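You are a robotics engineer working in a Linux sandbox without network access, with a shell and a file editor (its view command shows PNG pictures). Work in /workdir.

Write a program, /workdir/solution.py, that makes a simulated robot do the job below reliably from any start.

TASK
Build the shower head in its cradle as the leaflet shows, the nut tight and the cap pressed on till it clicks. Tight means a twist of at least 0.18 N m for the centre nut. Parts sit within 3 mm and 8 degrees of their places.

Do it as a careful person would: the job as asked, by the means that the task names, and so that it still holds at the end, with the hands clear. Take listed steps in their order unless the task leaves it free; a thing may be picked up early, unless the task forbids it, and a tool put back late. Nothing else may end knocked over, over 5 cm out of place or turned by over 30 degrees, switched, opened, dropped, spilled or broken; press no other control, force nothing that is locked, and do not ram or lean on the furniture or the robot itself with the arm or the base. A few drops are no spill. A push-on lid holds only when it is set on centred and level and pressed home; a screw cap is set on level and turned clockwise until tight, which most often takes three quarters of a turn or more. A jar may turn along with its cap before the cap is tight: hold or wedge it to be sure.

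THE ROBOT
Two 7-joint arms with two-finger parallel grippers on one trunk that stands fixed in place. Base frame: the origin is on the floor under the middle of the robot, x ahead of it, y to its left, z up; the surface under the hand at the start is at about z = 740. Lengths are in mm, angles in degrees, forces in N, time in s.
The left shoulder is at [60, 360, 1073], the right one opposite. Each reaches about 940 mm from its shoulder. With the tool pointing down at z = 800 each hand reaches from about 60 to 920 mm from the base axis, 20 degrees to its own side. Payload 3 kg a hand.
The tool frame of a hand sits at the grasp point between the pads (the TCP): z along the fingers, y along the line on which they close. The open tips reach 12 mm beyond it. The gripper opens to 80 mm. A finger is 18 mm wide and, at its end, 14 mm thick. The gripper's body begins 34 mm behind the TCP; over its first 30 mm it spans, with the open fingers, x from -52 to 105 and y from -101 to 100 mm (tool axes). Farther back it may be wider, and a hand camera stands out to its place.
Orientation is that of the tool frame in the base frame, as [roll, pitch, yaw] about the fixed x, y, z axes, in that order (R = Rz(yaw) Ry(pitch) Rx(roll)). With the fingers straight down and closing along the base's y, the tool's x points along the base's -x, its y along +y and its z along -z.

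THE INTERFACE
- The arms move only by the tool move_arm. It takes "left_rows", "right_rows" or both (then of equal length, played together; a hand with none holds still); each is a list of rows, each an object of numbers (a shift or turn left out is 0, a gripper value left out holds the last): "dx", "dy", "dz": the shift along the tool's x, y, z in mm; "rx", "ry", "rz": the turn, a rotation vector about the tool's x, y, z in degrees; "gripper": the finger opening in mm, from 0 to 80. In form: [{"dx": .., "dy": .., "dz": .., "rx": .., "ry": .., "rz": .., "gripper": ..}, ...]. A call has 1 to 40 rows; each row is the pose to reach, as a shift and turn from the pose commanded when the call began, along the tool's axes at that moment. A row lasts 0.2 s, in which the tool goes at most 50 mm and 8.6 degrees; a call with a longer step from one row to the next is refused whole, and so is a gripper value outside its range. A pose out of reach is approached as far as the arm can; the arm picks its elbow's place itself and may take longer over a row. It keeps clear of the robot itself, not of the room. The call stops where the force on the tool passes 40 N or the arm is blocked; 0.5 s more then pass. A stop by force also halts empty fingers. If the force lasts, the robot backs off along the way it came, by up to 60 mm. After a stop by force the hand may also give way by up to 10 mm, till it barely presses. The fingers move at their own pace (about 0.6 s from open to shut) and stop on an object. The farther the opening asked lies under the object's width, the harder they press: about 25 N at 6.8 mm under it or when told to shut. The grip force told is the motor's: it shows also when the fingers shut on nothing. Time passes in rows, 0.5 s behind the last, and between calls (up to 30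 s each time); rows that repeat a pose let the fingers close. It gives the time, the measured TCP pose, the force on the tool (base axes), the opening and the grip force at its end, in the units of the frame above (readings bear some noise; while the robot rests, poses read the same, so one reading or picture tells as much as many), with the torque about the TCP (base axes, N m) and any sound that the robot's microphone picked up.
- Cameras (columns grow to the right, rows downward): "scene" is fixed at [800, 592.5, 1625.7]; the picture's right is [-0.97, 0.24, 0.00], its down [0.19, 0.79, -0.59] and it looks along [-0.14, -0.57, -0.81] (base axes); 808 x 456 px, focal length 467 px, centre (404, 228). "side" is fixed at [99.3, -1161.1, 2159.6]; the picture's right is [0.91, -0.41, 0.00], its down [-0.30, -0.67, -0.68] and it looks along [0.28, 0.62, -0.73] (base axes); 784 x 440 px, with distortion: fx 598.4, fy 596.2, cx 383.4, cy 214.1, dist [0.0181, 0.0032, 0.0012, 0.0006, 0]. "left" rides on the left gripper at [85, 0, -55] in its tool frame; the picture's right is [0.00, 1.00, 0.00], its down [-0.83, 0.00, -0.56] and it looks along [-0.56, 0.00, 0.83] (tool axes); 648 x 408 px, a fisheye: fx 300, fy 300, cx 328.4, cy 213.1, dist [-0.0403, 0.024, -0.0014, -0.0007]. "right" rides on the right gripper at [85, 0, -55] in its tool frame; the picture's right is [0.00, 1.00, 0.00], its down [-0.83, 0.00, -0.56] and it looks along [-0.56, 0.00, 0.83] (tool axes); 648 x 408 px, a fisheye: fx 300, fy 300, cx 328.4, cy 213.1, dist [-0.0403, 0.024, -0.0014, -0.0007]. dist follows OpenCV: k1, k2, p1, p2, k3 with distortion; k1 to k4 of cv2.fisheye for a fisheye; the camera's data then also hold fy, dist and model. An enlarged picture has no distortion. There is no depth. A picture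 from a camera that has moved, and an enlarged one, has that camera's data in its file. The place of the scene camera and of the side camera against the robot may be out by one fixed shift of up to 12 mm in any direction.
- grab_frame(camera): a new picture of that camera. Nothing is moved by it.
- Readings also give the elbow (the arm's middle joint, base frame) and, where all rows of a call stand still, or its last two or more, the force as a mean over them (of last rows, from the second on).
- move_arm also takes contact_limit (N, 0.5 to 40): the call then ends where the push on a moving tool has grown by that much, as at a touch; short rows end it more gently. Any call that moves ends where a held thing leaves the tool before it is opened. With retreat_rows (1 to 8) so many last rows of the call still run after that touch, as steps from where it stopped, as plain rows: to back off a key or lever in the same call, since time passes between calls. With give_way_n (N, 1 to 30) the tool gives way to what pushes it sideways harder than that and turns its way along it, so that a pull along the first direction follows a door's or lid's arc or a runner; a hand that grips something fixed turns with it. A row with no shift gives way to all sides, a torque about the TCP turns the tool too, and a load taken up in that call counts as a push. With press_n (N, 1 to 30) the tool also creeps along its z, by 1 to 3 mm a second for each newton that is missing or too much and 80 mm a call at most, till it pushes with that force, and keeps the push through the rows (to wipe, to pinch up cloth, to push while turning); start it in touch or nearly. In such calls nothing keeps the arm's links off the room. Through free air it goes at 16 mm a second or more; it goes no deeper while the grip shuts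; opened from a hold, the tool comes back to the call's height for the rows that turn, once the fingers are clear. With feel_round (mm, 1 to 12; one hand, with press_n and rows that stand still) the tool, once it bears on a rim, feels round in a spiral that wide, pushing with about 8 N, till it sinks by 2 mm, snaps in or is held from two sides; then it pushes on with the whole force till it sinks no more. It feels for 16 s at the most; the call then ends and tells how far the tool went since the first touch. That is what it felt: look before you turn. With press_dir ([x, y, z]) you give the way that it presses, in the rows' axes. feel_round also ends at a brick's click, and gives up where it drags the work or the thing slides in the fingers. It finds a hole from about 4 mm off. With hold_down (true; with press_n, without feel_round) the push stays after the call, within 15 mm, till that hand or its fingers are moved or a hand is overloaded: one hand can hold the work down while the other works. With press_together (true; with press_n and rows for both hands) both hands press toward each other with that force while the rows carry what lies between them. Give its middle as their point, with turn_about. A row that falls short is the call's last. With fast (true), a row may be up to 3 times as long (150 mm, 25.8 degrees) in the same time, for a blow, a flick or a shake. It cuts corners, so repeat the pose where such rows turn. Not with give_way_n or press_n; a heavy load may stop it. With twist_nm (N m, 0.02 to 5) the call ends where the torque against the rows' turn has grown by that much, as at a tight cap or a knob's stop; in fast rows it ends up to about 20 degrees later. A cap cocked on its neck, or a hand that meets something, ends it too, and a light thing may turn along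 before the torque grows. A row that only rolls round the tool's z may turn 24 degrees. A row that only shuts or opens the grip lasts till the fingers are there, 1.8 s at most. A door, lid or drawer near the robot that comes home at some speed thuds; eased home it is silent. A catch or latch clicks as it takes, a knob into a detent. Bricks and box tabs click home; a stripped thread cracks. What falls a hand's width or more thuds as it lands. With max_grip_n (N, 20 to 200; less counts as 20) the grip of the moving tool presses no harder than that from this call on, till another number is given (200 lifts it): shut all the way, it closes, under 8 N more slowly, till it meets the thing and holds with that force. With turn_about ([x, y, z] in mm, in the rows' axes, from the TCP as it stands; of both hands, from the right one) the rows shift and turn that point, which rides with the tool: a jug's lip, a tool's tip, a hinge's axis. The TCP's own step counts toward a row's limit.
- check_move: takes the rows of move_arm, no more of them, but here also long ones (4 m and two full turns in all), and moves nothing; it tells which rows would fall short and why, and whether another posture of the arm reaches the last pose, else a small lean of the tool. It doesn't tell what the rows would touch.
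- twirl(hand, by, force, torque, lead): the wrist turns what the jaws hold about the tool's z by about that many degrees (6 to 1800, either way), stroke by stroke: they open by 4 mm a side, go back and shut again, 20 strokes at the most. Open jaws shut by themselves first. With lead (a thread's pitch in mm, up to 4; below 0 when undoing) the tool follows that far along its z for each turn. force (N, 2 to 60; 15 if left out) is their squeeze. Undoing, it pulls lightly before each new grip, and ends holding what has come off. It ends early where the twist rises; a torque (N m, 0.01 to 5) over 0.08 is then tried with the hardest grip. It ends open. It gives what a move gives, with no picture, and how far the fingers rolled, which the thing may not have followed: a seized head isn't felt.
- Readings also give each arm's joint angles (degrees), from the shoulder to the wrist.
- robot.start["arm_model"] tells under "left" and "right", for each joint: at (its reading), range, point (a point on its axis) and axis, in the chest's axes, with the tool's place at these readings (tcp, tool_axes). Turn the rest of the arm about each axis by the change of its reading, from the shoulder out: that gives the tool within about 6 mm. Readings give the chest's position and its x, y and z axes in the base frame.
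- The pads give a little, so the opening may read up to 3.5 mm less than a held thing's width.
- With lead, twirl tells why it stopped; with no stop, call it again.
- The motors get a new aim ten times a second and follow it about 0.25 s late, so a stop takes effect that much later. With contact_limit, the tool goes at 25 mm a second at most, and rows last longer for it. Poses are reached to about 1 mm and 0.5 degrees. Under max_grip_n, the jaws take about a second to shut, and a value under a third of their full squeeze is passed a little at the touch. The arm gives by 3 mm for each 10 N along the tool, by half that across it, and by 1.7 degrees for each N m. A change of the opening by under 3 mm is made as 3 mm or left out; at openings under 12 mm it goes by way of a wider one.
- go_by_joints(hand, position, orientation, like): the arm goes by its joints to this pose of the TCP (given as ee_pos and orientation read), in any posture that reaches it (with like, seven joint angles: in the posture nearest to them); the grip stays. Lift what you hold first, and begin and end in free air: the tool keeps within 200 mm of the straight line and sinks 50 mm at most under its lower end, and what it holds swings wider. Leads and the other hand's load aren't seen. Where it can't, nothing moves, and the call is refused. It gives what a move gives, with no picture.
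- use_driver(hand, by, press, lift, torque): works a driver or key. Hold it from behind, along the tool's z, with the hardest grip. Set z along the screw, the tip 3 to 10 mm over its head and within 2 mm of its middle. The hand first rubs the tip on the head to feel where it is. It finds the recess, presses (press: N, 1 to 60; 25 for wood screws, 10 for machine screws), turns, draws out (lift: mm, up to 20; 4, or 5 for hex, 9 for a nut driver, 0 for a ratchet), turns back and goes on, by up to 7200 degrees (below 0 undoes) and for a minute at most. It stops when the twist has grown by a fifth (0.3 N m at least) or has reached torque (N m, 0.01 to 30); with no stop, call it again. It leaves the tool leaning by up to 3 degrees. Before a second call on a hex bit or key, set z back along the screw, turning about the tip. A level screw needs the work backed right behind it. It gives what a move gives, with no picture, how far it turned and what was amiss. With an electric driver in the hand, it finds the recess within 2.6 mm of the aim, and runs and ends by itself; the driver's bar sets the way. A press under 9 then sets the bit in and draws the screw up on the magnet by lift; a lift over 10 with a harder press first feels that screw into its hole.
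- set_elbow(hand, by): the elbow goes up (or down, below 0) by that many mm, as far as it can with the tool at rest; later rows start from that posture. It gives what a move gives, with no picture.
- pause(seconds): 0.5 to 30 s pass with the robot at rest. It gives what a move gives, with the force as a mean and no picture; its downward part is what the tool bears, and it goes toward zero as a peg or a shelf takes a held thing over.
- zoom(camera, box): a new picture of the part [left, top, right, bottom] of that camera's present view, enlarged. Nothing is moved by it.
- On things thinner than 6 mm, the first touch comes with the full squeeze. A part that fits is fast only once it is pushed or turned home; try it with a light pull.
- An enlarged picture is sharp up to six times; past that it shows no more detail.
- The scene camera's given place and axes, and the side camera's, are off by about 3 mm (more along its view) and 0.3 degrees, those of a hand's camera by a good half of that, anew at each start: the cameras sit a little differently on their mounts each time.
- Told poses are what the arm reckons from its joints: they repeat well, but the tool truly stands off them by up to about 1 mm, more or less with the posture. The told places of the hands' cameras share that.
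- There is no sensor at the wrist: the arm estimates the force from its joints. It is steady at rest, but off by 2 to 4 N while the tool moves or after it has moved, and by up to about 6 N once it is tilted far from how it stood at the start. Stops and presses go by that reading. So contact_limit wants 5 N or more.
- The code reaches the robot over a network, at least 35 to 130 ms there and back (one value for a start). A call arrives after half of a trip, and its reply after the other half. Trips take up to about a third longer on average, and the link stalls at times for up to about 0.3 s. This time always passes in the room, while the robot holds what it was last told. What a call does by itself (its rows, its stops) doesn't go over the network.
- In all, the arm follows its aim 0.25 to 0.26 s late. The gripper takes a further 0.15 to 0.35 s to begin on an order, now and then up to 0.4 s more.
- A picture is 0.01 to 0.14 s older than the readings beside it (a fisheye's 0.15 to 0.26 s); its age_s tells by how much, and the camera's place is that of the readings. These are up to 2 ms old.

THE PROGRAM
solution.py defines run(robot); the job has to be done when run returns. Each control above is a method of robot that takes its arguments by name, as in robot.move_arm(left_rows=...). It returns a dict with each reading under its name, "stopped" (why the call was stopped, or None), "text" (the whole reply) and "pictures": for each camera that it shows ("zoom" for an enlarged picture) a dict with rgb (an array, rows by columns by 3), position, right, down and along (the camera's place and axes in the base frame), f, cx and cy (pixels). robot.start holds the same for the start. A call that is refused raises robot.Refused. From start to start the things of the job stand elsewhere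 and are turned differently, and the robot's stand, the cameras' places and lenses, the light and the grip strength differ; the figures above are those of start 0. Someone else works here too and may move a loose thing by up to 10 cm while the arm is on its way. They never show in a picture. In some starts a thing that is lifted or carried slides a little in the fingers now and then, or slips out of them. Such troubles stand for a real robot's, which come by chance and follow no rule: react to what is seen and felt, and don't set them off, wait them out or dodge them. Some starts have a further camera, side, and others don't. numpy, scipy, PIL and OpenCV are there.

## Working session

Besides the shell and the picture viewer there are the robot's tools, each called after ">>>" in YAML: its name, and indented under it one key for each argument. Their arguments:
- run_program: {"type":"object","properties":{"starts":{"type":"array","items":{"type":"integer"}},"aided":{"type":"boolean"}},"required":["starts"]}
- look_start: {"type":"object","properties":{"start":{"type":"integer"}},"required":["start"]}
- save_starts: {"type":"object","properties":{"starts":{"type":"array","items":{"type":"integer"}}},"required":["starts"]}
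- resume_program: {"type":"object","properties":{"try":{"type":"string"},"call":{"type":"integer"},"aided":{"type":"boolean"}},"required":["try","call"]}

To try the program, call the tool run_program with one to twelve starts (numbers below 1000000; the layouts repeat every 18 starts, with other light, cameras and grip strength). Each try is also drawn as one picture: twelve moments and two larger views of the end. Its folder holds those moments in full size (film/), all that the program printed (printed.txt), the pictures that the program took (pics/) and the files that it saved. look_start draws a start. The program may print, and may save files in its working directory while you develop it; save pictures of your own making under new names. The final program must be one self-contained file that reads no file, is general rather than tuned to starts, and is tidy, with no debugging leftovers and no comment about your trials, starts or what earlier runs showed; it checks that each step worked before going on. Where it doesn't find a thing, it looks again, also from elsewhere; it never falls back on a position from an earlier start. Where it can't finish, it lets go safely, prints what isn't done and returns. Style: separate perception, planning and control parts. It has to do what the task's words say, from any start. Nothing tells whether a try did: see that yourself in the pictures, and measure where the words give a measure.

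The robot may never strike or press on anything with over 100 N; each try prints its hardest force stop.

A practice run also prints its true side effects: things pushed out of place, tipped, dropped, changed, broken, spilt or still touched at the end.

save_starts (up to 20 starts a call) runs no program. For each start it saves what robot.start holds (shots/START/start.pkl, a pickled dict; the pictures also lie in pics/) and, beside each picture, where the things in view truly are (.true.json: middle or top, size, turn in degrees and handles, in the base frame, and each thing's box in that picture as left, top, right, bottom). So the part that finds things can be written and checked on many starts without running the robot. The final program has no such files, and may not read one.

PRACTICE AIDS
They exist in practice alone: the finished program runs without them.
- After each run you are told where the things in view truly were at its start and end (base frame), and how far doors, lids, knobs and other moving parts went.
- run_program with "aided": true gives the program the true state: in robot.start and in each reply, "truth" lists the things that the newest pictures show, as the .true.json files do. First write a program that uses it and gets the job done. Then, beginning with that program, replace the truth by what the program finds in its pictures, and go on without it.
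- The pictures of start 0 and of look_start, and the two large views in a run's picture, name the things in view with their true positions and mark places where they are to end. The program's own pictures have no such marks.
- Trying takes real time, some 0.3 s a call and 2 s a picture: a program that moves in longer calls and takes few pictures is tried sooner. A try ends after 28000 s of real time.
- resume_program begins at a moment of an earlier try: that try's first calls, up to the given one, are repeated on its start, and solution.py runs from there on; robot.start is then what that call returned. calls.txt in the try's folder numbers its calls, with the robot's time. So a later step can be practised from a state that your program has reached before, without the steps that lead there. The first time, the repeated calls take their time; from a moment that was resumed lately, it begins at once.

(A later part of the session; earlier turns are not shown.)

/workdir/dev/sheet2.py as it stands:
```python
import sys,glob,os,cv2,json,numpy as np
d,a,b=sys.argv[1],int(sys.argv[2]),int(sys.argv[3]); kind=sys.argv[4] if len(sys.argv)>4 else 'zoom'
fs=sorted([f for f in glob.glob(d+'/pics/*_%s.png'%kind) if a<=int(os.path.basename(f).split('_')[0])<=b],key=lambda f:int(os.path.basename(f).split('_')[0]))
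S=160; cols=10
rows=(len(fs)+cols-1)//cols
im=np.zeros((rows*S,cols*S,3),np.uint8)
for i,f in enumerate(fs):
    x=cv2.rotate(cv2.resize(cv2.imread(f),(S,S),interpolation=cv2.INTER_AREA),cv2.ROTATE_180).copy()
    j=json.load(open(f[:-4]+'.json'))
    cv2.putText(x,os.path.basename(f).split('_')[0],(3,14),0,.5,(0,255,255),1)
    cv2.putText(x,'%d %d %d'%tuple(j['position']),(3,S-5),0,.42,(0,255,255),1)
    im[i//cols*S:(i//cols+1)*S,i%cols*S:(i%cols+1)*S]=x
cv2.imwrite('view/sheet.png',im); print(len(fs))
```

>>> run_program:
  starts: [135375,826459,94233,281603,974218,156789]

```text
start 135375: the program ran to its end; ended at 1364 s after 749 calls; force stops 0; side effects: none; picture: runs/078_start135375/film.png
truly, at the start (base frame, mm): white strainer middle [845.0, -405.0, 744.0], turned -15.0 degrees; flow limiter middle [491.0, -6.0, 744.0], turned 3.0 degrees; rubber seal middle [635.0, 95.0, 753.0], turned -90.0 degrees; pod carrier middle [536.0, 328.0, 747.0], turned -115.0 degrees; rain pod middle [564.0, -138.0, 750.0], turned -162.0 degrees; mist pod middle [825.0, -127.0, 750.0], turned -37.0 degrees; rain pod middle [556.0, -397.0, 750.0], turned -103.0 degrees; mist pod middle [444.0, -260.0, 750.0], turned -36.0 degrees; rain pod middle [674.0, -261.0, 750.0], turned -120.0 degrees; mist pod middle [647.0, -375.0, 750.0], turned 62.0 degrees; pulse turbine middle [700.0, -447.0, 745.0], turned 4.0 degrees; spray face middle [845.0, -485.0, 754.0], turned 124.0 degrees; centre nut middle [820.0, -38.0, 746.0], turned 30.0 degrees; trim cap middle [818.0, 280.0, 748.0], turned 164.0 degrees; shower housing middle [700.0, -100.0, 796.0], turned -90.0 degrees
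truly, at the end (base frame, mm): white strainer middle [700.0, -101.0, 793.0], turned 24.0 degrees; flow limiter middle [700.0, -100.0, 802.0], turned -13.0 degrees; rubber seal middle [700.0, -102.0, 804.0], turned 174.0 degrees; pod carrier middle [700.0, -102.0, 814.0], turned -150.0 degrees; rain pod middle [723.0, -141.0, 821.0], turned -147.0 degrees; mist pod middle [677.0, -142.0, 821.0], turned -54.0 degrees; rain pod middle [723.0, -62.0, 821.0], turned -76.0 degrees; mist pod middle [676.0, -63.0, 821.0], turned -28.0 degrees; rain pod middle [654.0, -102.0, 821.0], turned -105.0 degrees; mist pod middle [745.0, -102.0, 821.0], turned 86.0 degrees; pulse turbine middle [700.0, -102.0, 816.0], turned 27.0 degrees; spray face middle [700.0, -101.0, 825.0], turned -150.0 degrees; centre nut middle [700.0, -101.0, 841.0], turned 17.0 degrees; trim cap middle [701.0, -101.0, 844.0], turned 150.0 degrees
Trying again: the centre nut slipped out of the left hand.
The shower head is built.

start 826459: the program ran to its end; ended at 1041 s after 598 calls; force stops 0; side effects: none; picture: runs/078_start826459/film.png
truly, at the start (base frame, mm): white strainer middle [519.0, -63.0, 744.0], turned 106.0 degrees; flow limiter middle [791.0, -48.0, 744.0], turned -75.0 degrees; rubber seal middle [585.0, 195.0, 753.0], turned -90.0 degrees; pod carrier middle [765.0, 195.0, 757.0], turned -90.0 degrees; rain pod middle [597.0, -330.0, 750.0], turned -120.0 degrees; mist pod middle [637.0, -261.0, 750.0], turned -117.0 degrees; rain pod middle [534.0, -210.0, 750.0], turned 138.0 degrees; mist pod middle [518.0, -459.0, 750.0], turned -165.0 degrees; rain pod middle [442.0, -6.0, 750.0], turned 60.0 degrees; mist pod middle [474.0, -334.0,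 750.0], turned 177.0 degrees; pulse turbine middle [389.0, -204.0, 745.0], turned 75.0 degrees; spray face middle [756.0, -471.0, 750.0], turned 63.0 degrees; centre nut middle [569.0, 392.0, 746.0], turned 65.0 degrees; trim cap middle [837.0, 405.0, 748.0], turned 64.0 degrees; shower housing middle [650.0, 0.0, 796.0], turned -90.0 degrees
truly, at the end (base frame, mm): white strainer middle [651.0, -1.0, 793.0], turned 122.0 degrees; flow limiter middle [651.0, 0.0, 802.0], turned -155.0 degrees; rubber seal middle [651.0, 0.0, 804.0], turned -62.0 degrees; pod carrier middle [651.0, -1.0, 814.0], turned -90.0 degrees; rain pod middle [674.0, 38.0, 821.0], turned -90.0 degrees; mist pod middle [628.0, -41.0, 821.0], turned -105.0 degrees; rain pod middle [605.0, -1.0, 821.0], turned 150.0 degrees; mist pod middle [697.0, -1.0, 821.0], turned -117.0 degrees; rain pod middle [673.0, -41.0, 821.0], turned 43.0 degrees; mist pod middle [628.0, 39.0, 821.0], turned -147.0 degrees; pulse turbine middle [651.0, -1.0, 816.0], turned 63.0 degrees; spray face middle [651.0, 0.0, 825.0], turned 90.0 degrees; centre nut middle [651.0, -1.0, 841.0], turned 136.0 degrees; trim cap middle [651.0, -1.0, 843.0], turned 28.0 degrees
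Trying again: the seal slipped out of the left hand.
Trying again: the centre nut isn't where it was seen.
The shower head is built.

start 94233: the program ran to its end; ended at 936 s after 553 calls; force stops 0; side effects: none; picture: runs/078_start94233/film.png
truly, at the start (base frame, mm): white strainer middle [819.0, -40.0, 744.0], turned -58.0 degrees; flow limiter middle [615.0, -166.0, 744.0], turned 70.0 degrees; rubber seal middle [585.0, 195.0, 753.0], turned -90.0 degrees; pod carrier middle [765.0, 195.0, 757.0], turned -90.0 degrees; rain pod middle [462.0, -309.0, 750.0], turned 161.0 degrees; mist pod middle [517.0, -429.0, 750.0], turned 17.0 degrees; rain pod middle [538.0, -127.0, 750.0], turned -49.0 degrees; mist pod middle [595.0, -408.0, 750.0], turned 124.0 degrees; rain pod middle [459.0, -190.0, 750.0], turned -110.0 degrees; mist pod middle [833.0, -386.0, 750.0], turned -84.0 degrees; pulse turbine middle [601.0, -255.0, 745.0], turned -149.0 degrees; spray face middle [676.0, -229.0, 760.0], turned -109.0 degrees; centre nut middle [760.0, 334.0, 746.0], turned -166.0 degrees; trim cap middle [689.0, 332.0, 748.0], turned 27.0 degrees; shower housing middle [650.0, 0.0, 796.0], turned -90.0 degrees
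truly, at the end (base frame, mm): white strainer middle [650.0, 0.0, 793.0], turned -9.0 degrees; flow limiter middle [650.0, 0.0, 802.0], turned 79.0 degrees; rubber seal middle [650.0, 0.0, 804.0], turned -74.0 degrees; pod carrier middle [650.0, -1.0, 814.0], turned -91.0 degrees; rain pod middle [674.0, 39.0, 821.0], turned -178.0 degrees; mist pod middle [696.0, -2.0, 821.0], turned 51.0 degrees; rain pod middle [672.0, -41.0, 821.0], turned -50.0 degrees; mist pod middle [628.0, 39.0, 821.0], turned 169.0 degrees; rain pod middle [604.0, 0.0, 821.0], turned -107.0 degrees; mist pod middle [626.0, -40.0, 821.0], turned -58.0 degrees; pulse turbine middle [650.0, 0.0, 816.0], turned -144.0 degrees; spray face middle [649.0, 0.0, 825.0], turned -151.0 degrees; centre nut middle [650.0, 0.0, 841.0], turned -77.0 degrees; trim cap middle [650.0, -1.0, 844.0], turned -1.0 degrees
The shower head is built.

start 281603: the program ran to its end; ended at 915 s after 517 calls; force stops 0; side effects: none; picture: runs/078_start281603/film.png
truly, at the start (base frame, mm): white strainer middle [409.0, -50.0, 744.0], turned -7.0 degrees; flow limiter middle [517.0, -145.0, 744.0], turned -53.0 degrees; rubber seal middle [585.0, 198.0, 753.0], turned -91.0 degrees; pod carrier middle [765.0, 195.0, 757.0], turned -90.0 degrees; rain pod middle [588.0, -304.0, 750.0], turned -17.0 degrees; mist pod middle [513.0, -89.0, 750.0], turned 123.0 degrees; rain pod middle [358.0, -365.0, 750.0], turned -128.0 degrees; mist pod middle [478.0, -319.0, 750.0], turned -176.0 degrees; rain pod middle [613.0, -210.0, 750.0], turned 112.0 degrees; mist pod middle [507.0, -405.0, 750.0], turned -70.0 degrees; pulse turbine middle [694.0, -360.0, 745.0], turned -175.0 degrees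; spray face middle [759.0, -272.0, 757.0], turned 28.0 degrees; centre nut middle [597.0, 335.0, 746.0], turned -5.0 degrees; trim cap middle [844.0, 317.0, 748.0], turned -60.0 degrees; shower housing middle [650.0, 0.0, 796.0], turned -90.0 degrees
truly, at the end (base frame, mm): white strainer middle [650.0, 1.0, 793.0], turned -16.0 degrees; flow limiter middle [650.0, 1.0, 802.0], turned -49.0 degrees; rubber seal middle [650.0, 1.0, 804.0], turned -83.0 degrees; pod carrier middle [650.0, 1.0, 814.0], turned -91.0 degrees; rain pod middle [673.0, 40.0, 821.0], turned 5.0 degrees; mist pod middle [626.0, -39.0, 821.0], turned 113.0 degrees; rain pod middle [605.0, 2.0, 821.0], turned -95.0 degrees; mist pod middle [628.0, 41.0, 821.0], turned -130.0 degrees; rain pod middle [673.0, -40.0, 821.0], turned 123.0 degrees; mist pod middle [696.0, 0.0, 821.0], turned -46.0 degrees; pulse turbine middle [650.0, 1.0, 816.0], turned -157.0 degrees; spray face middle [650.0, 1.0, 825.0], turned 29.0 degrees; centre nut middle [649.0, 1.0, 841.0], turned 82.0 degrees; trim cap middle [650.0, 0.0, 844.0], turned -79.0 degrees
The shower head is built.

start 974218: the program ran to its end; ended at 919 s after 537 calls; force stops 0; side effects: none; picture: runs/078_start974218/film.png
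truly, at the start (base frame, mm): white strainer middle [482.0, -38.0, 744.0], turned 130.0 degrees; flow limiter middle [490.0, -136.0, 744.0], turned 71.0 degrees; rubber seal middle [585.0, 95.0, 753.0], turned -90.0 degrees; pod carrier middle [765.0, 95.0, 757.0], turned -90.0 degrees; rain pod middle [812.0, -67.0, 750.0], turned -172.0 degrees; mist pod middle [409.0, -145.0, 750.0], turned 60.0 degrees; rain pod middle [543.0, -335.0, 750.0], turned -9.0 degrees; mist pod middle [669.0, -344.0, 750.0], turned 104.0 degrees; rain pod middle [596.0, -295.0, 750.0], turned -92.0 degrees; mist pod middle [569.0, -474.0, 750.0], turned -162.0 degrees; pulse turbine middle [742.0, -482.0, 745.0], turned -177.0 degrees; spray face middle [820.0, -436.0, 755.0], turned -154.0 degrees; centre nut middle [628.0, 327.0, 746.0], turned 142.0 degrees; trim cap middle [760.0, -13.0, 748.0], turned -2.0 degrees; shower housing middle [650.0, -100.0, 796.0], turned -90.0 degrees
truly, at the end (base frame, mm): white strainer middle [651.0, -99.0, 793.0], turned 89.0 degrees; flow limiter middle [651.0, -99.0, 802.0], turned 79.0 degrees; rubber seal middle [651.0, -99.0, 804.0], turned -79.0 degrees; pod carrier middle [650.0, -100.0, 814.0], turned -90.0 degrees; rain pod middle [674.0, -140.0, 821.0], turned 103.0 degrees; mist pod middle [628.0, -140.0, 821.0], turned 50.0 degrees; rain pod middle [673.0, -60.0, 821.0], turned 14.0 degrees; mist pod middle [627.0, -60.0, 821.0], turned 124.0 degrees; rain pod middle [605.0, -100.0, 821.0], turned -76.0 degrees; mist pod middle [696.0, -100.0, 821.0], turned -125.0 degrees; pulse turbine middle [651.0, -100.0, 816.0], turned -153.0 degrees; spray face middle [651.0, -99.0, 825.0], turned -150.0 degrees; centre nut middle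 [651.0, -99.0, 841.0], turned -137.0 degrees; trim cap middle [651.0, -99.0, 843.0], turned 23.0 degrees
The shower head is built.

start 156789: the program ran to its end; ended at 1146 s after 637 calls; force stops 0; side effects: none; picture: runs/078_start156789/film.png
truly, at the start (base frame, mm): white strainer middle [646.0, 80.0, 744.0], turned -114.0 degrees; flow limiter middle [532.0, -430.0, 744.0], turned -172.0 degrees; rubber seal middle [585.0, 145.0, 753.0], turned -90.0 degrees; pod carrier middle [774.0, 188.0, 757.0], turned 82.0 degrees; rain pod middle [487.0, -20.0, 750.0], turned -126.0 degrees; mist pod middle [739.0, -407.0, 750.0], turned 54.0 degrees; rain pod middle [410.0, -129.0, 750.0], turned 154.0 degrees; mist pod middle [564.0, -214.0, 750.0], turned -147.0 degrees; rain pod middle [522.0, -356.0, 750.0], turned 115.0 degrees; mist pod middle [515.0, -292.0, 750.0], turned -121.0 degrees; pulse turbine middle [642.0, -197.0, 745.0], turned -46.0 degrees; spray face middle [774.0, -271.0, 759.0], turned -94.0 degrees; centre nut middle [627.0, 256.0, 746.0], turned 58.0 degrees; trim cap middle [501.0, 260.0, 748.0], turned 96.0 degrees; shower housing middle [650.0, -50.0, 796.0], turned -90.0 degrees
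truly, at the end (base frame, mm): white strainer middle [650.0, -50.0, 793.0], turned -116.0 degrees; flow limiter middle [650.0, -51.0, 802.0], turned -135.0 degrees; rubber seal middle [650.0, -51.0, 804.0], turned -108.0 degrees; pod carrier middle [651.0, -51.0, 814.0], turned 30.0 degrees; rain pod middle [673.0, -92.0, 821.0], turned -140.0 degrees; mist pod middle [697.0, -52.0, 821.0], turned 81.0 degrees; rain pod middle [605.0, -52.0, 821.0], turned 144.0 degrees; mist pod middle [628.0, -92.0, 821.0], turned -137.0 degrees; rain pod middle [673.0, -12.0, 821.0], turned 142.0 degrees; mist pod middle [628.0, -12.0, 821.0], turned -108.0 degrees; pulse turbine middle [651.0, -52.0, 816.0], turned -81.0 degrees; spray face middle [650.0, -51.0, 825.0], turned -90.0 degrees; centre nut middle [650.0, -51.0, 841.0], turned 147.0 degrees; trim cap middle [650.0, -51.0, 843.0], turned 79.0 degrees
Trying again: the pod carrier slipped out of the left hand.
Trying again: the rain pod isn't where it was seen.
The shower head is built.
```

>>> run_program:
  starts: [639476,536326,804001,332058,310123,230734]

```text
start 639476: the program ran to its end; ended at 934 s after 511 calls; force stops 0; side effects: none; picture: runs/079_start639476/film.png
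truly, at the start (base frame, mm): white strainer middle [572.0, -40.0, 744.0], turned -88.0 degrees; flow limiter middle [468.0, -25.0, 744.0], turned -134.0 degrees; rubber seal middle [585.0, 295.0, 753.0], turned -90.0 degrees; pod carrier middle [765.0, 295.0, 757.0], turned -90.0 degrees; rain pod middle [575.0, -184.0, 750.0], turned 117.0 degrees; mist pod middle [473.0, 118.0, 750.0], turned -8.0 degrees; rain pod middle [635.0, -274.0, 750.0], turned -92.0 degrees; mist pod middle [417.0, 83.0, 750.0], turned 50.0 degrees; rain pod middle [630.0, -203.0, 750.0], turned -13.0 degrees; mist pod middle [721.0, -222.0, 750.0], turned 14.0 degrees; pulse turbine middle [839.0, -264.0, 745.0], turned -147.0 degrees; spray face middle [701.0, -79.0, 755.0], turned -90.0 degrees; centre nut middle [620.0, 432.0, 746.0], turned -142.0 degrees; trim cap middle [595.0, 549.0, 748.0], turned -133.0 degrees; shower housing middle [650.0, 100.0, 796.0], turned -90.0 degrees
truly, at the end (base frame, mm): white strainer middle [649.0, 100.0, 793.0], turned -83.0 degrees; flow limiter middle [649.0, 100.0, 802.0], turned -133.0 degrees; rubber seal middle [650.0, 100.0, 804.0], turned -63.0 degrees; pod carrier middle [649.0, 100.0, 814.0], turned -90.0 degrees; rain pod middle [604.0, 100.0, 821.0], turned 139.0 degrees; mist pod middle [627.0, 140.0, 821.0], turned -13.0 degrees; rain pod middle [672.0, 140.0, 821.0], turned -61.0 degrees; mist pod middle [626.0, 61.0, 821.0], turned 71.0 degrees; rain pod middle [672.0, 61.0, 821.0], turned 7.0 degrees; mist pod middle [695.0, 100.0, 821.0], turned 44.0 degrees; pulse turbine middle [650.0, 100.0, 816.0], turned -141.0 degrees; spray face middle [650.0, 100.0, 825.0], turned -90.0 degrees; centre nut middle [649.0,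 100.0, 841.0], turned -58.0 degrees; trim cap middle [649.0, 101.0, 844.0], turned -177.0 degrees
The shower head is built.

start 536326: the program ran to its end; ended at 1358 s after 722 calls; force stops 0; side effects: none; picture: runs/079_start536326/film.png
truly, at the start (base frame, mm): white strainer middle [585.0, -294.0, 744.0], turned -76.0 degrees; flow limiter middle [858.0, 28.0, 744.0], turned -74.0 degrees; rubber seal middle [635.0, 145.0, 753.0], turned -90.0 degrees; pod carrier middle [828.0, 178.0, 757.0], turned 119.0 degrees; rain pod middle [402.0, -229.0, 750.0], turned 147.0 degrees; mist pod middle [831.0, -55.0, 750.0], turned -61.0 degrees; rain pod middle [689.0, -216.0, 750.0], turned -116.0 degrees; mist pod middle [560.0, 3.0, 750.0], turned 57.0 degrees; rain pod middle [793.0, -173.0, 750.0], turned 79.0 degrees; mist pod middle [564.0, -53.0, 750.0], turned -139.0 degrees; pulse turbine middle [592.0, -481.0, 745.0], turned -73.0 degrees; spray face middle [756.0, -491.0, 750.0], turned -29.0 degrees; centre nut middle [530.0, 298.0, 746.0], turned 19.0 degrees; trim cap middle [701.0, 340.0, 748.0], turned 139.0 degrees; shower housing middle [700.0, -50.0, 796.0], turned -90.0 degrees
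truly, at the end (base frame, mm): white strainer middle [699.0, -51.0, 793.0], turned -61.0 degrees; flow limiter middle [699.0, -51.0, 802.0], turned -174.0 degrees; rubber seal middle [699.0, -50.0, 804.0], turned -29.0 degrees; pod carrier middle [700.0, -51.0, 814.0], turned 90.0 degrees; rain pod middle [723.0, -12.0, 821.0], turned 154.0 degrees; mist pod middle [676.0, -91.0, 821.0], turned -27.0 degrees; rain pod middle [654.0, -51.0, 821.0], turned -107.0 degrees; mist pod middle [745.0, -52.0, 821.0], turned 104.0 degrees; rain pod middle [722.0, -91.0, 821.0], turned 55.0 degrees; mist pod middle [677.0, -12.0, 821.0], turned -109.0 degrees; pulse turbine middle [700.0, -51.0, 816.0], turned -44.0 degrees; spray face middle [700.0, -51.0, 825.0], turned -31.0 degrees; centre nut middle [700.0, -51.0, 841.0], turned 108.0 degrees; trim cap middle [700.0, -50.0, 844.0], turned 112.0 degrees
Trying again: the seal slipped out of the left hand.
The shower head is built.

start 804001: the program ran to its end; ended at 1001 s after 556 calls; force stops 0; side effects: none; picture: runs/079_start804001/film.png
truly, at the start (base frame, mm): white strainer middle [782.0, 20.0, 744.0], turned -132.0 degrees; flow limiter middle [497.0, 93.0, 744.0], turned -111.0 degrees; rubber seal middle [585.0, 245.0, 753.0], turned -90.0 degrees; pod carrier middle [765.0, 245.0, 757.0], turned -90.0 degrees; rain pod middle [517.0, -19.0, 750.0], turned -93.0 degrees; mist pod middle [821.0, -64.0, 750.0], turned 99.0 degrees; rain pod middle [643.0, -162.0, 750.0], turned -35.0 degrees; mist pod middle [802.0, 96.0, 750.0], turned 95.0 degrees; rain pod middle [588.0, -217.0, 750.0], turned 161.0 degrees; mist pod middle [387.0, -6.0, 750.0], turned 118.0 degrees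; pulse turbine middle [505.0, -252.0, 745.0], turned 41.0 degrees; spray face middle [858.0, -305.0, 750.0], turned 91.0 degrees; centre nut middle [531.0, 406.0, 746.0], turned -20.0 degrees; trim cap middle [650.0, 376.0, 748.0], turned 46.0 degrees; shower housing middle [650.0, 50.0, 796.0], turned -90.0 degrees
truly, at the end (base frame, mm): white strainer middle [649.0, 49.0, 793.0], turned 178.0 degrees; flow limiter middle [649.0, 49.0, 802.0], turned -124.0 degrees; rubber seal middle [650.0, 49.0, 804.0], turned -74.0 degrees; pod carrier middle [649.0, 49.0, 814.0], turned -90.0 degrees; rain pod middle [672.0, 8.0, 821.0], turned -84.0 degrees; mist pod middle [627.0, 9.0, 821.0], turned 121.0 degrees; rain pod middle [604.0, 49.0, 821.0], turned -18.0 degrees; mist pod middle [627.0, 89.0, 821.0], turned 53.0 degrees; rain pod middle [672.0, 88.0, 821.0], turned -178.0 degrees; mist pod middle [695.0, 48.0, 821.0], turned 97.0 degrees; pulse turbine middle [649.0, 49.0, 816.0], turned 42.0 degrees; spray face middle [650.0, 50.0, 825.0], turned 90.0 degrees; centre nut middle [650.0, 49.0, 841.0], turned 64.0 degrees; trim cap middle [650.0, 49.0, 843.0], turned 15.0 degrees
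The shower head is built.

start 332058: the program ran to its end; ended at 967 s after 520 calls; force stops 0; side effects: none; picture: runs/079_start332058/film.png
truly, at the start (base frame, mm): white strainer middle [567.0, 55.0, 744.0], turned -84.0 degrees; flow limiter middle [634.0, 43.0, 744.0], turned 117.0 degrees; rubber seal middle [685.0, 195.0, 753.0], turned -90.0 degrees; pod carrier middle [865.0, 195.0, 757.0], turned -90.0 degrees; rain pod middle [880.0, -49.0, 750.0], turned 8.0 degrees; mist pod middle [578.0, -408.0, 750.0], turned 105.0 degrees; rain pod middle [662.0, -157.0, 750.0], turned 143.0 degrees; mist pod middle [724.0, -402.0, 750.0], turned -136.0 degrees; rain pod middle [633.0, -100.0, 750.0], turned 177.0 degrees; mist pod middle [481.0, -63.0, 750.0], turned 156.0 degrees; pulse turbine middle [746.0, -262.0, 745.0], turned -97.0 degrees; spray face middle [912.0, -305.0, 755.0], turned 20.0 degrees; centre nut middle [838.0, 430.0, 746.0], turned -2.0 degrees; trim cap middle [570.0, 394.0, 748.0], turned 126.0 degrees; shower housing middle [750.0, 0.0, 796.0], turned -90.0 degrees
truly, at the end (base frame, mm): white strainer middle [750.0, 1.0, 793.0], turned -80.0 degrees; flow limiter middle [750.0, 1.0, 802.0], turned -127.0 degrees; rubber seal middle [750.0, 0.0, 804.0], turned -169.0 degrees; pod carrier middle [750.0, 0.0, 814.0], turned -89.0 degrees; rain pod middle [773.0, -39.0, 821.0], turned 80.0 degrees; mist pod middle [795.0, 1.0, 821.0], turned 125.0 degrees; rain pod middle [772.0, 40.0, 821.0], turned 153.0 degrees; mist pod middle [726.0, 40.0, 821.0], turned -112.0 degrees; rain pod middle [704.0, 0.0, 821.0], turned 178.0 degrees; mist pod middle [727.0, -40.0, 821.0], turned 141.0 degrees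; pulse turbine middle [749.0, 0.0, 816.0], turned -90.0 degrees; spray face middle [750.0, 1.0, 825.0], turned 91.0 degrees; centre nut middle [750.0, 1.0, 841.0], turned 85.0 degrees; trim cap middle [750.0, 1.0, 843.0], turned 94.0 degrees
The shower head is built.

start 310123: the program ran to its end; ended at 1252 s after 659 calls; force stops 0; side effects: none; picture: runs/079_start310123/film.png
truly, at the start (base frame, mm): white strainer middle [513.0, 79.0, 744.0], turned -133.0 degrees; flow limiter middle [862.0, 55.0, 744.0], turned 107.0 degrees; rubber seal middle [585.0, 195.0, 753.0], turned -90.0 degrees; pod carrier middle [749.0, 291.0, 759.0], turned -90.0 degrees; rain pod middle [631.0, -188.0, 750.0], turned 95.0 degrees; mist pod middle [557.0, -328.0, 750.0], turned -21.0 degrees; rain pod middle [558.0, -446.0, 750.0], turned -66.0 degrees; mist pod middle [484.0, -216.0, 750.0], turned -108.0 degrees; rain pod middle [784.0, 8.0, 750.0], turned -40.0 degrees; mist pod middle [521.0, -97.0, 750.0], turned -112.0 degrees; pulse turbine middle [889.0, -362.0, 745.0], turned -94.0 degrees; spray face middle [761.0, -263.0, 758.0], turned 97.0 degrees; trim cap middle [573.0, 379.0, 748.0], turned -136.0 degrees; shower housing middle [650.0, 0.0, 796.0], turned -90.0 degrees
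truly, at the end (base frame, mm): white strainer middle [649.0, 0.0, 793.0], turned -137.0 degrees; flow limiter middle [649.0, -1.0, 802.0], turned 176.0 degrees; rubber seal middle [649.0, 0.0, 804.0], turned 139.0 degrees; pod carrier middle [649.0, -1.0, 814.0], turned -89.0 degrees; rain pod middle [604.0, -2.0, 821.0], turned 106.0 degrees; mist pod middle [695.0, 0.0, 821.0], turned -1.0 degrees; rain pod middle [672.0, 39.0, 821.0], turned -24.0 degrees; mist pod middle [626.0, 38.0, 821.0], turned -90.0 degrees; rain pod middle [673.0, -41.0, 821.0], turned -22.0 degrees; mist pod middle [627.0, -41.0, 821.0], turned -118.0 degrees; pulse turbine middle [649.0, -1.0, 816.0], turned -50.0 degrees; spray face middle [650.0, 0.0, 825.0], turned 91.0 degrees; centre nut middle [650.0, -1.0, 841.0], turned -51.0 degrees; trim cap middle [650.0, -1.0, 843.0], turned -171.0 degrees
Trying again: the rain pod slipped out of the right hand.
The shower head is built.

start 230734: the program ran to its end; ended at 1126 s after 633 calls; force stops 0; side effects: none; picture: runs/079_start230734/film.png
truly, at the start (base frame, mm): white strainer middle [641.0, 101.0, 744.0], turned -19.0 degrees; flow limiter middle [867.0, -30.0, 744.0], turned -170.0 degrees; rubber seal middle [585.0, 95.0, 753.0], turned -90.0 degrees; pod carrier middle [754.0, 147.0, 756.0], turned 92.0 degrees; rain pod middle [730.0, -469.0, 750.0], turned 142.0 degrees; mist pod middle [807.0, -459.0, 750.0], turned -131.0 degrees; rain pod middle [377.0, -339.0, 750.0], turned 171.0 degrees; mist pod middle [336.0, -258.0, 750.0], turned -59.0 degrees; rain pod middle [490.0, -15.0, 750.0], turned -88.0 degrees; mist pod middle [893.0, -469.0, 750.0], turned 14.0 degrees;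 pulse turbine middle [924.0, -332.0, 745.0], turned -107.0 degrees; spray face middle [782.0, -331.0, 757.0], turned -97.0 degrees; centre nut middle [639.0, 318.0, 746.0], turned -43.0 degrees; trim cap middle [607.0, 239.0, 748.0], turned 121.0 degrees; shower housing middle [650.0, -100.0, 796.0], turned -90.0 degrees
truly, at the end (base frame, mm): flow limiter middle [650.0, -100.0, 802.0], turned -154.0 degrees; rubber seal middle [650.0, -100.0, 804.0], turned -94.0 degrees; pod carrier middle [650.0, -100.0, 814.0], turned 90.0 degrees; rain pod middle [673.0, -60.0, 821.0], turned 177.0 degrees; mist pod middle [696.0, -99.0, 821.0], turned -99.0 degrees; rain pod middle [604.0, -100.0, 821.0], turned -166.0 degrees; mist pod middle [627.0, -60.0, 821.0], turned -35.0 degrees; rain pod middle [673.0, -139.0, 821.0], turned -117.0 degrees; mist pod middle [627.0, -139.0, 821.0], turned 61.0 degrees; pulse turbine middle [650.0, -99.0, 816.0], turned 156.0 degrees; spray face middle [651.0, -99.0, 825.0], turned -90.0 degrees; centre nut middle [651.0, -99.0, 841.0], turned 39.0 degrees; trim cap middle [651.0, -100.0, 844.0], turned 97.0 degrees
The shower head is built.
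```

```bash
cd /workdir; cmp solution.py dev/old/solution_077.py && cmp solution.py runs/079_start230734/solution.py && echo "delivered == tested"; grep -c "DEV ONLY\|pickle\|truth" solution.py; grep -h "" runs/07[789]_start*/printed.txt | sed 's/the [a-z ]* slipped out.*/slipped/; s/the [a-z ]* isn.t where.*/not where seen/; s/didn.t close on.*/empty grasp/' | sort | uniq -c; echo "tries with slips: $(grep -l slipped runs/07[789]_start*/printed.txt | wc -l)"; python3 dev/sheet2.py runs/079_start230734 175 275; cp view/sheet.png view/s1.png; python3 dev/sheet2.py runs/077_start388076 70 200; cp view/sheet.png view/s2.png; python3 dev/sheet2.py runs/078_start135375 500 820;  python3 -c "
import cv2,numpy as np
cv2.imwrite('view/sheet.png',np.vstack([cv2.imread('view/s1.png'),cv2.imread('view/s2.png'),cv2.imread('view/sheet.png')]))"
```

```text
delivered == tested
0
     18 The shower head is built.
      4 Trying again: not where seen
      8 Trying again: slipped
      1 Trying again: the fingers empty grasp
tries with slips: 7
12
20
32
```

View /workdir/view/sheet.png

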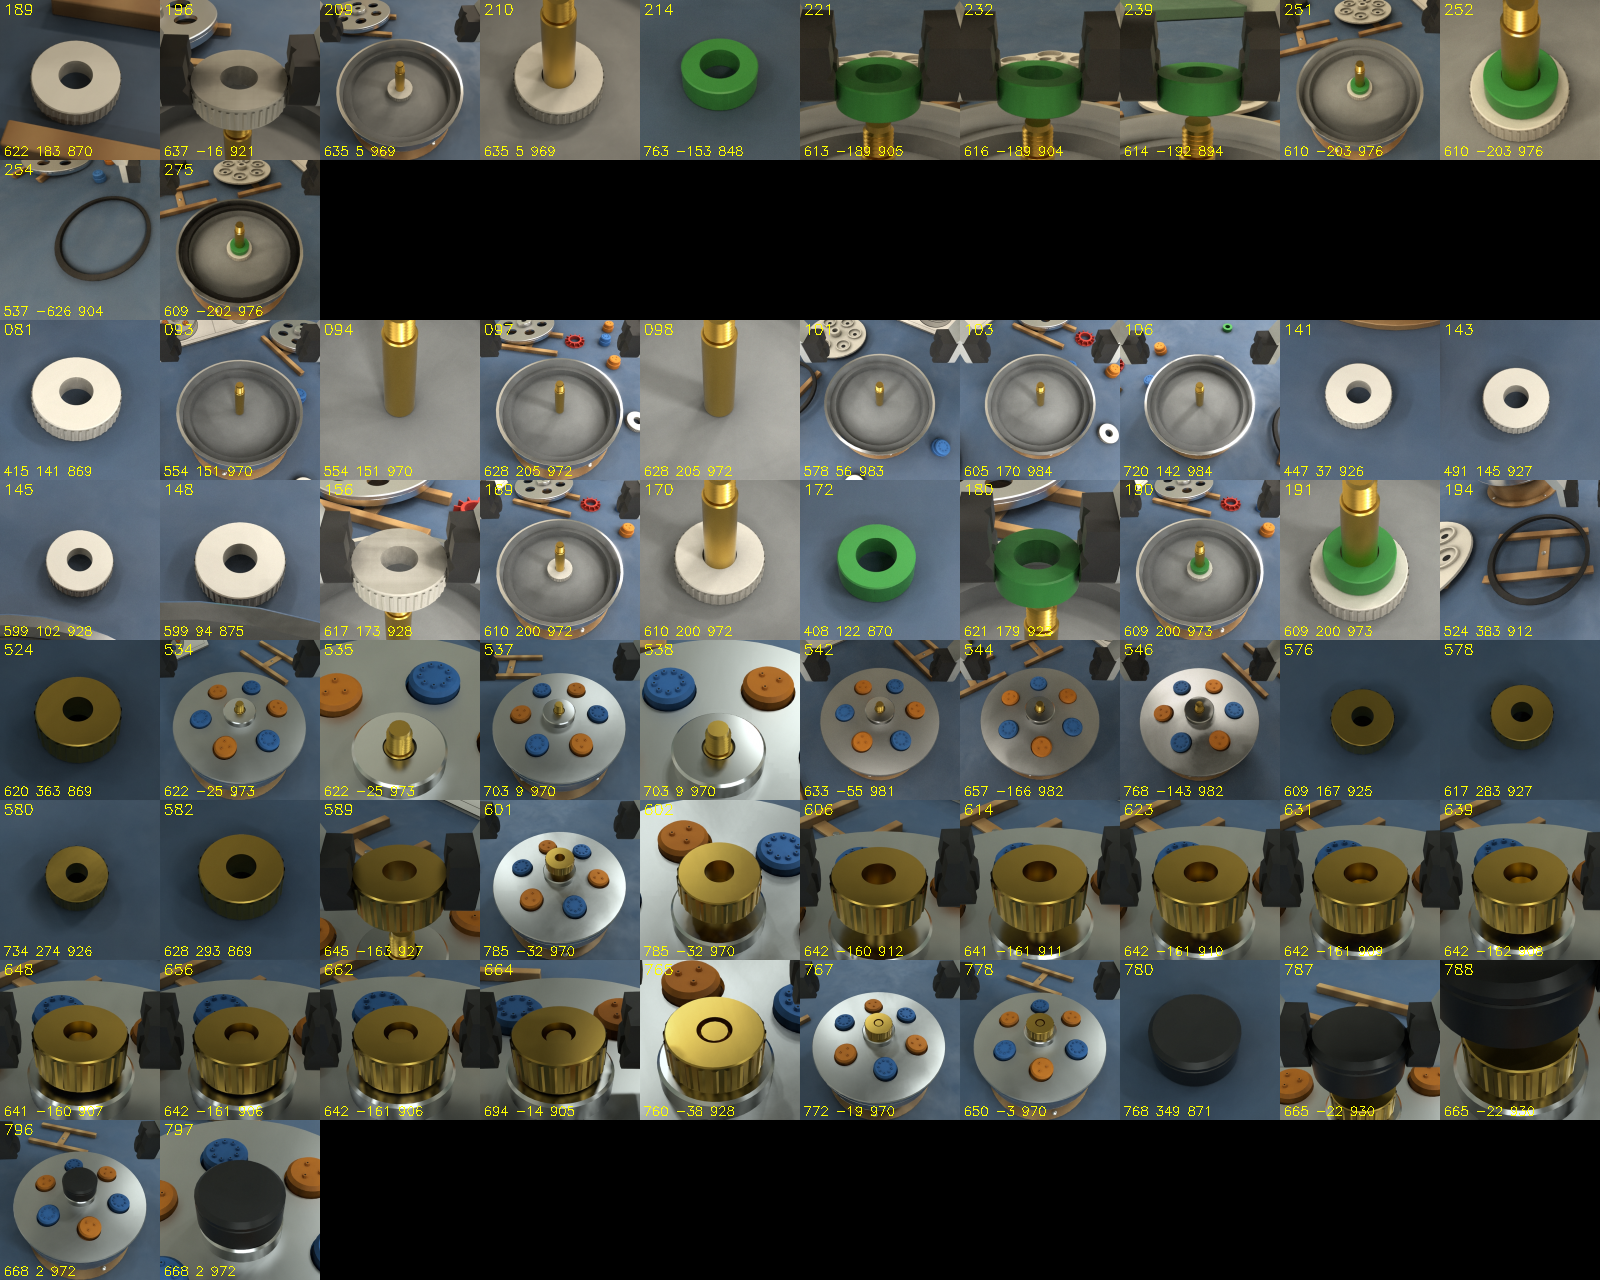

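View /workdir/runs/079_start230734/film.png

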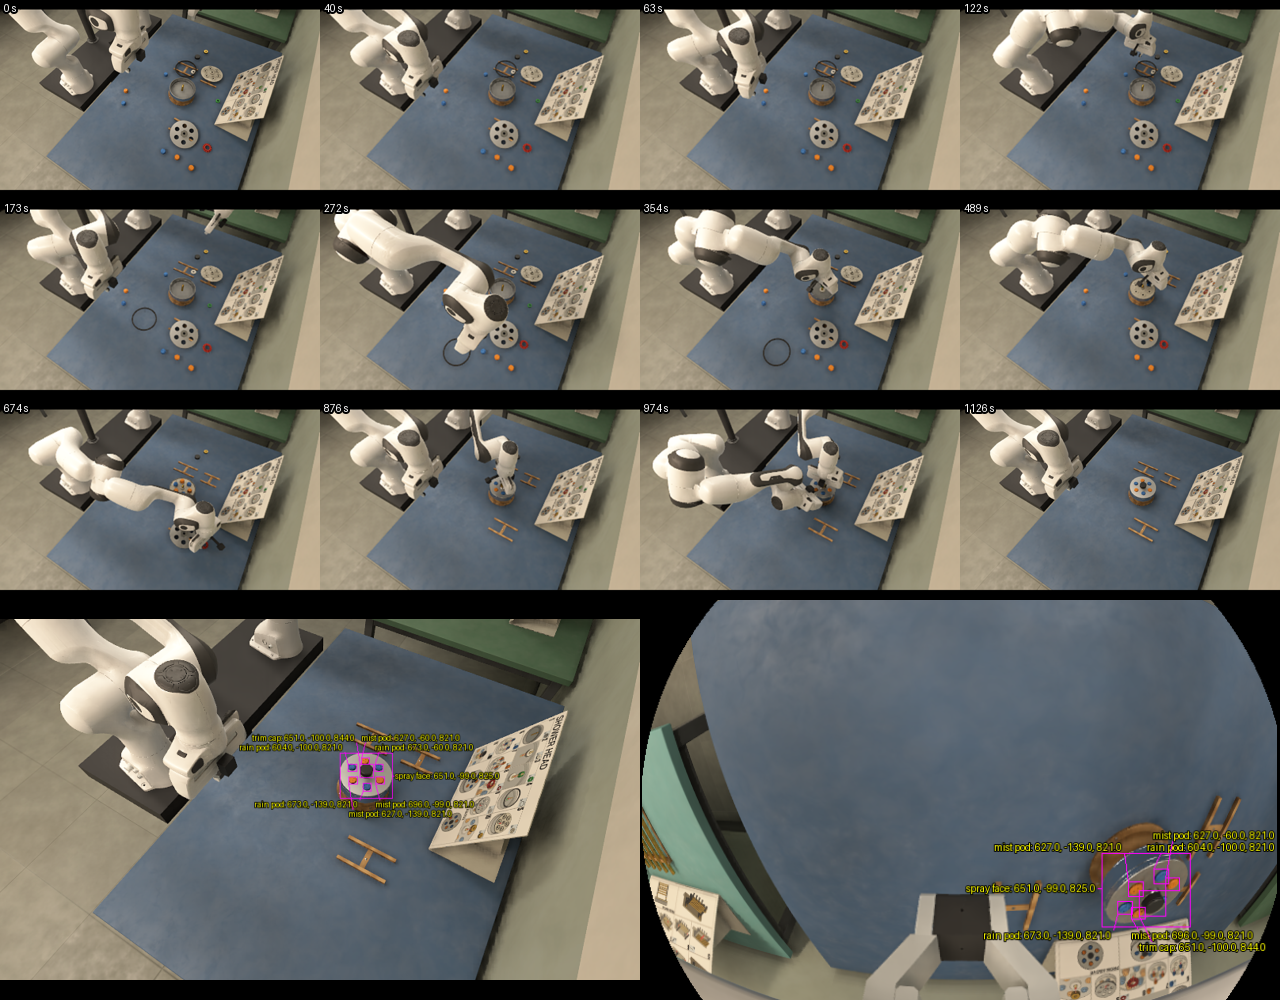

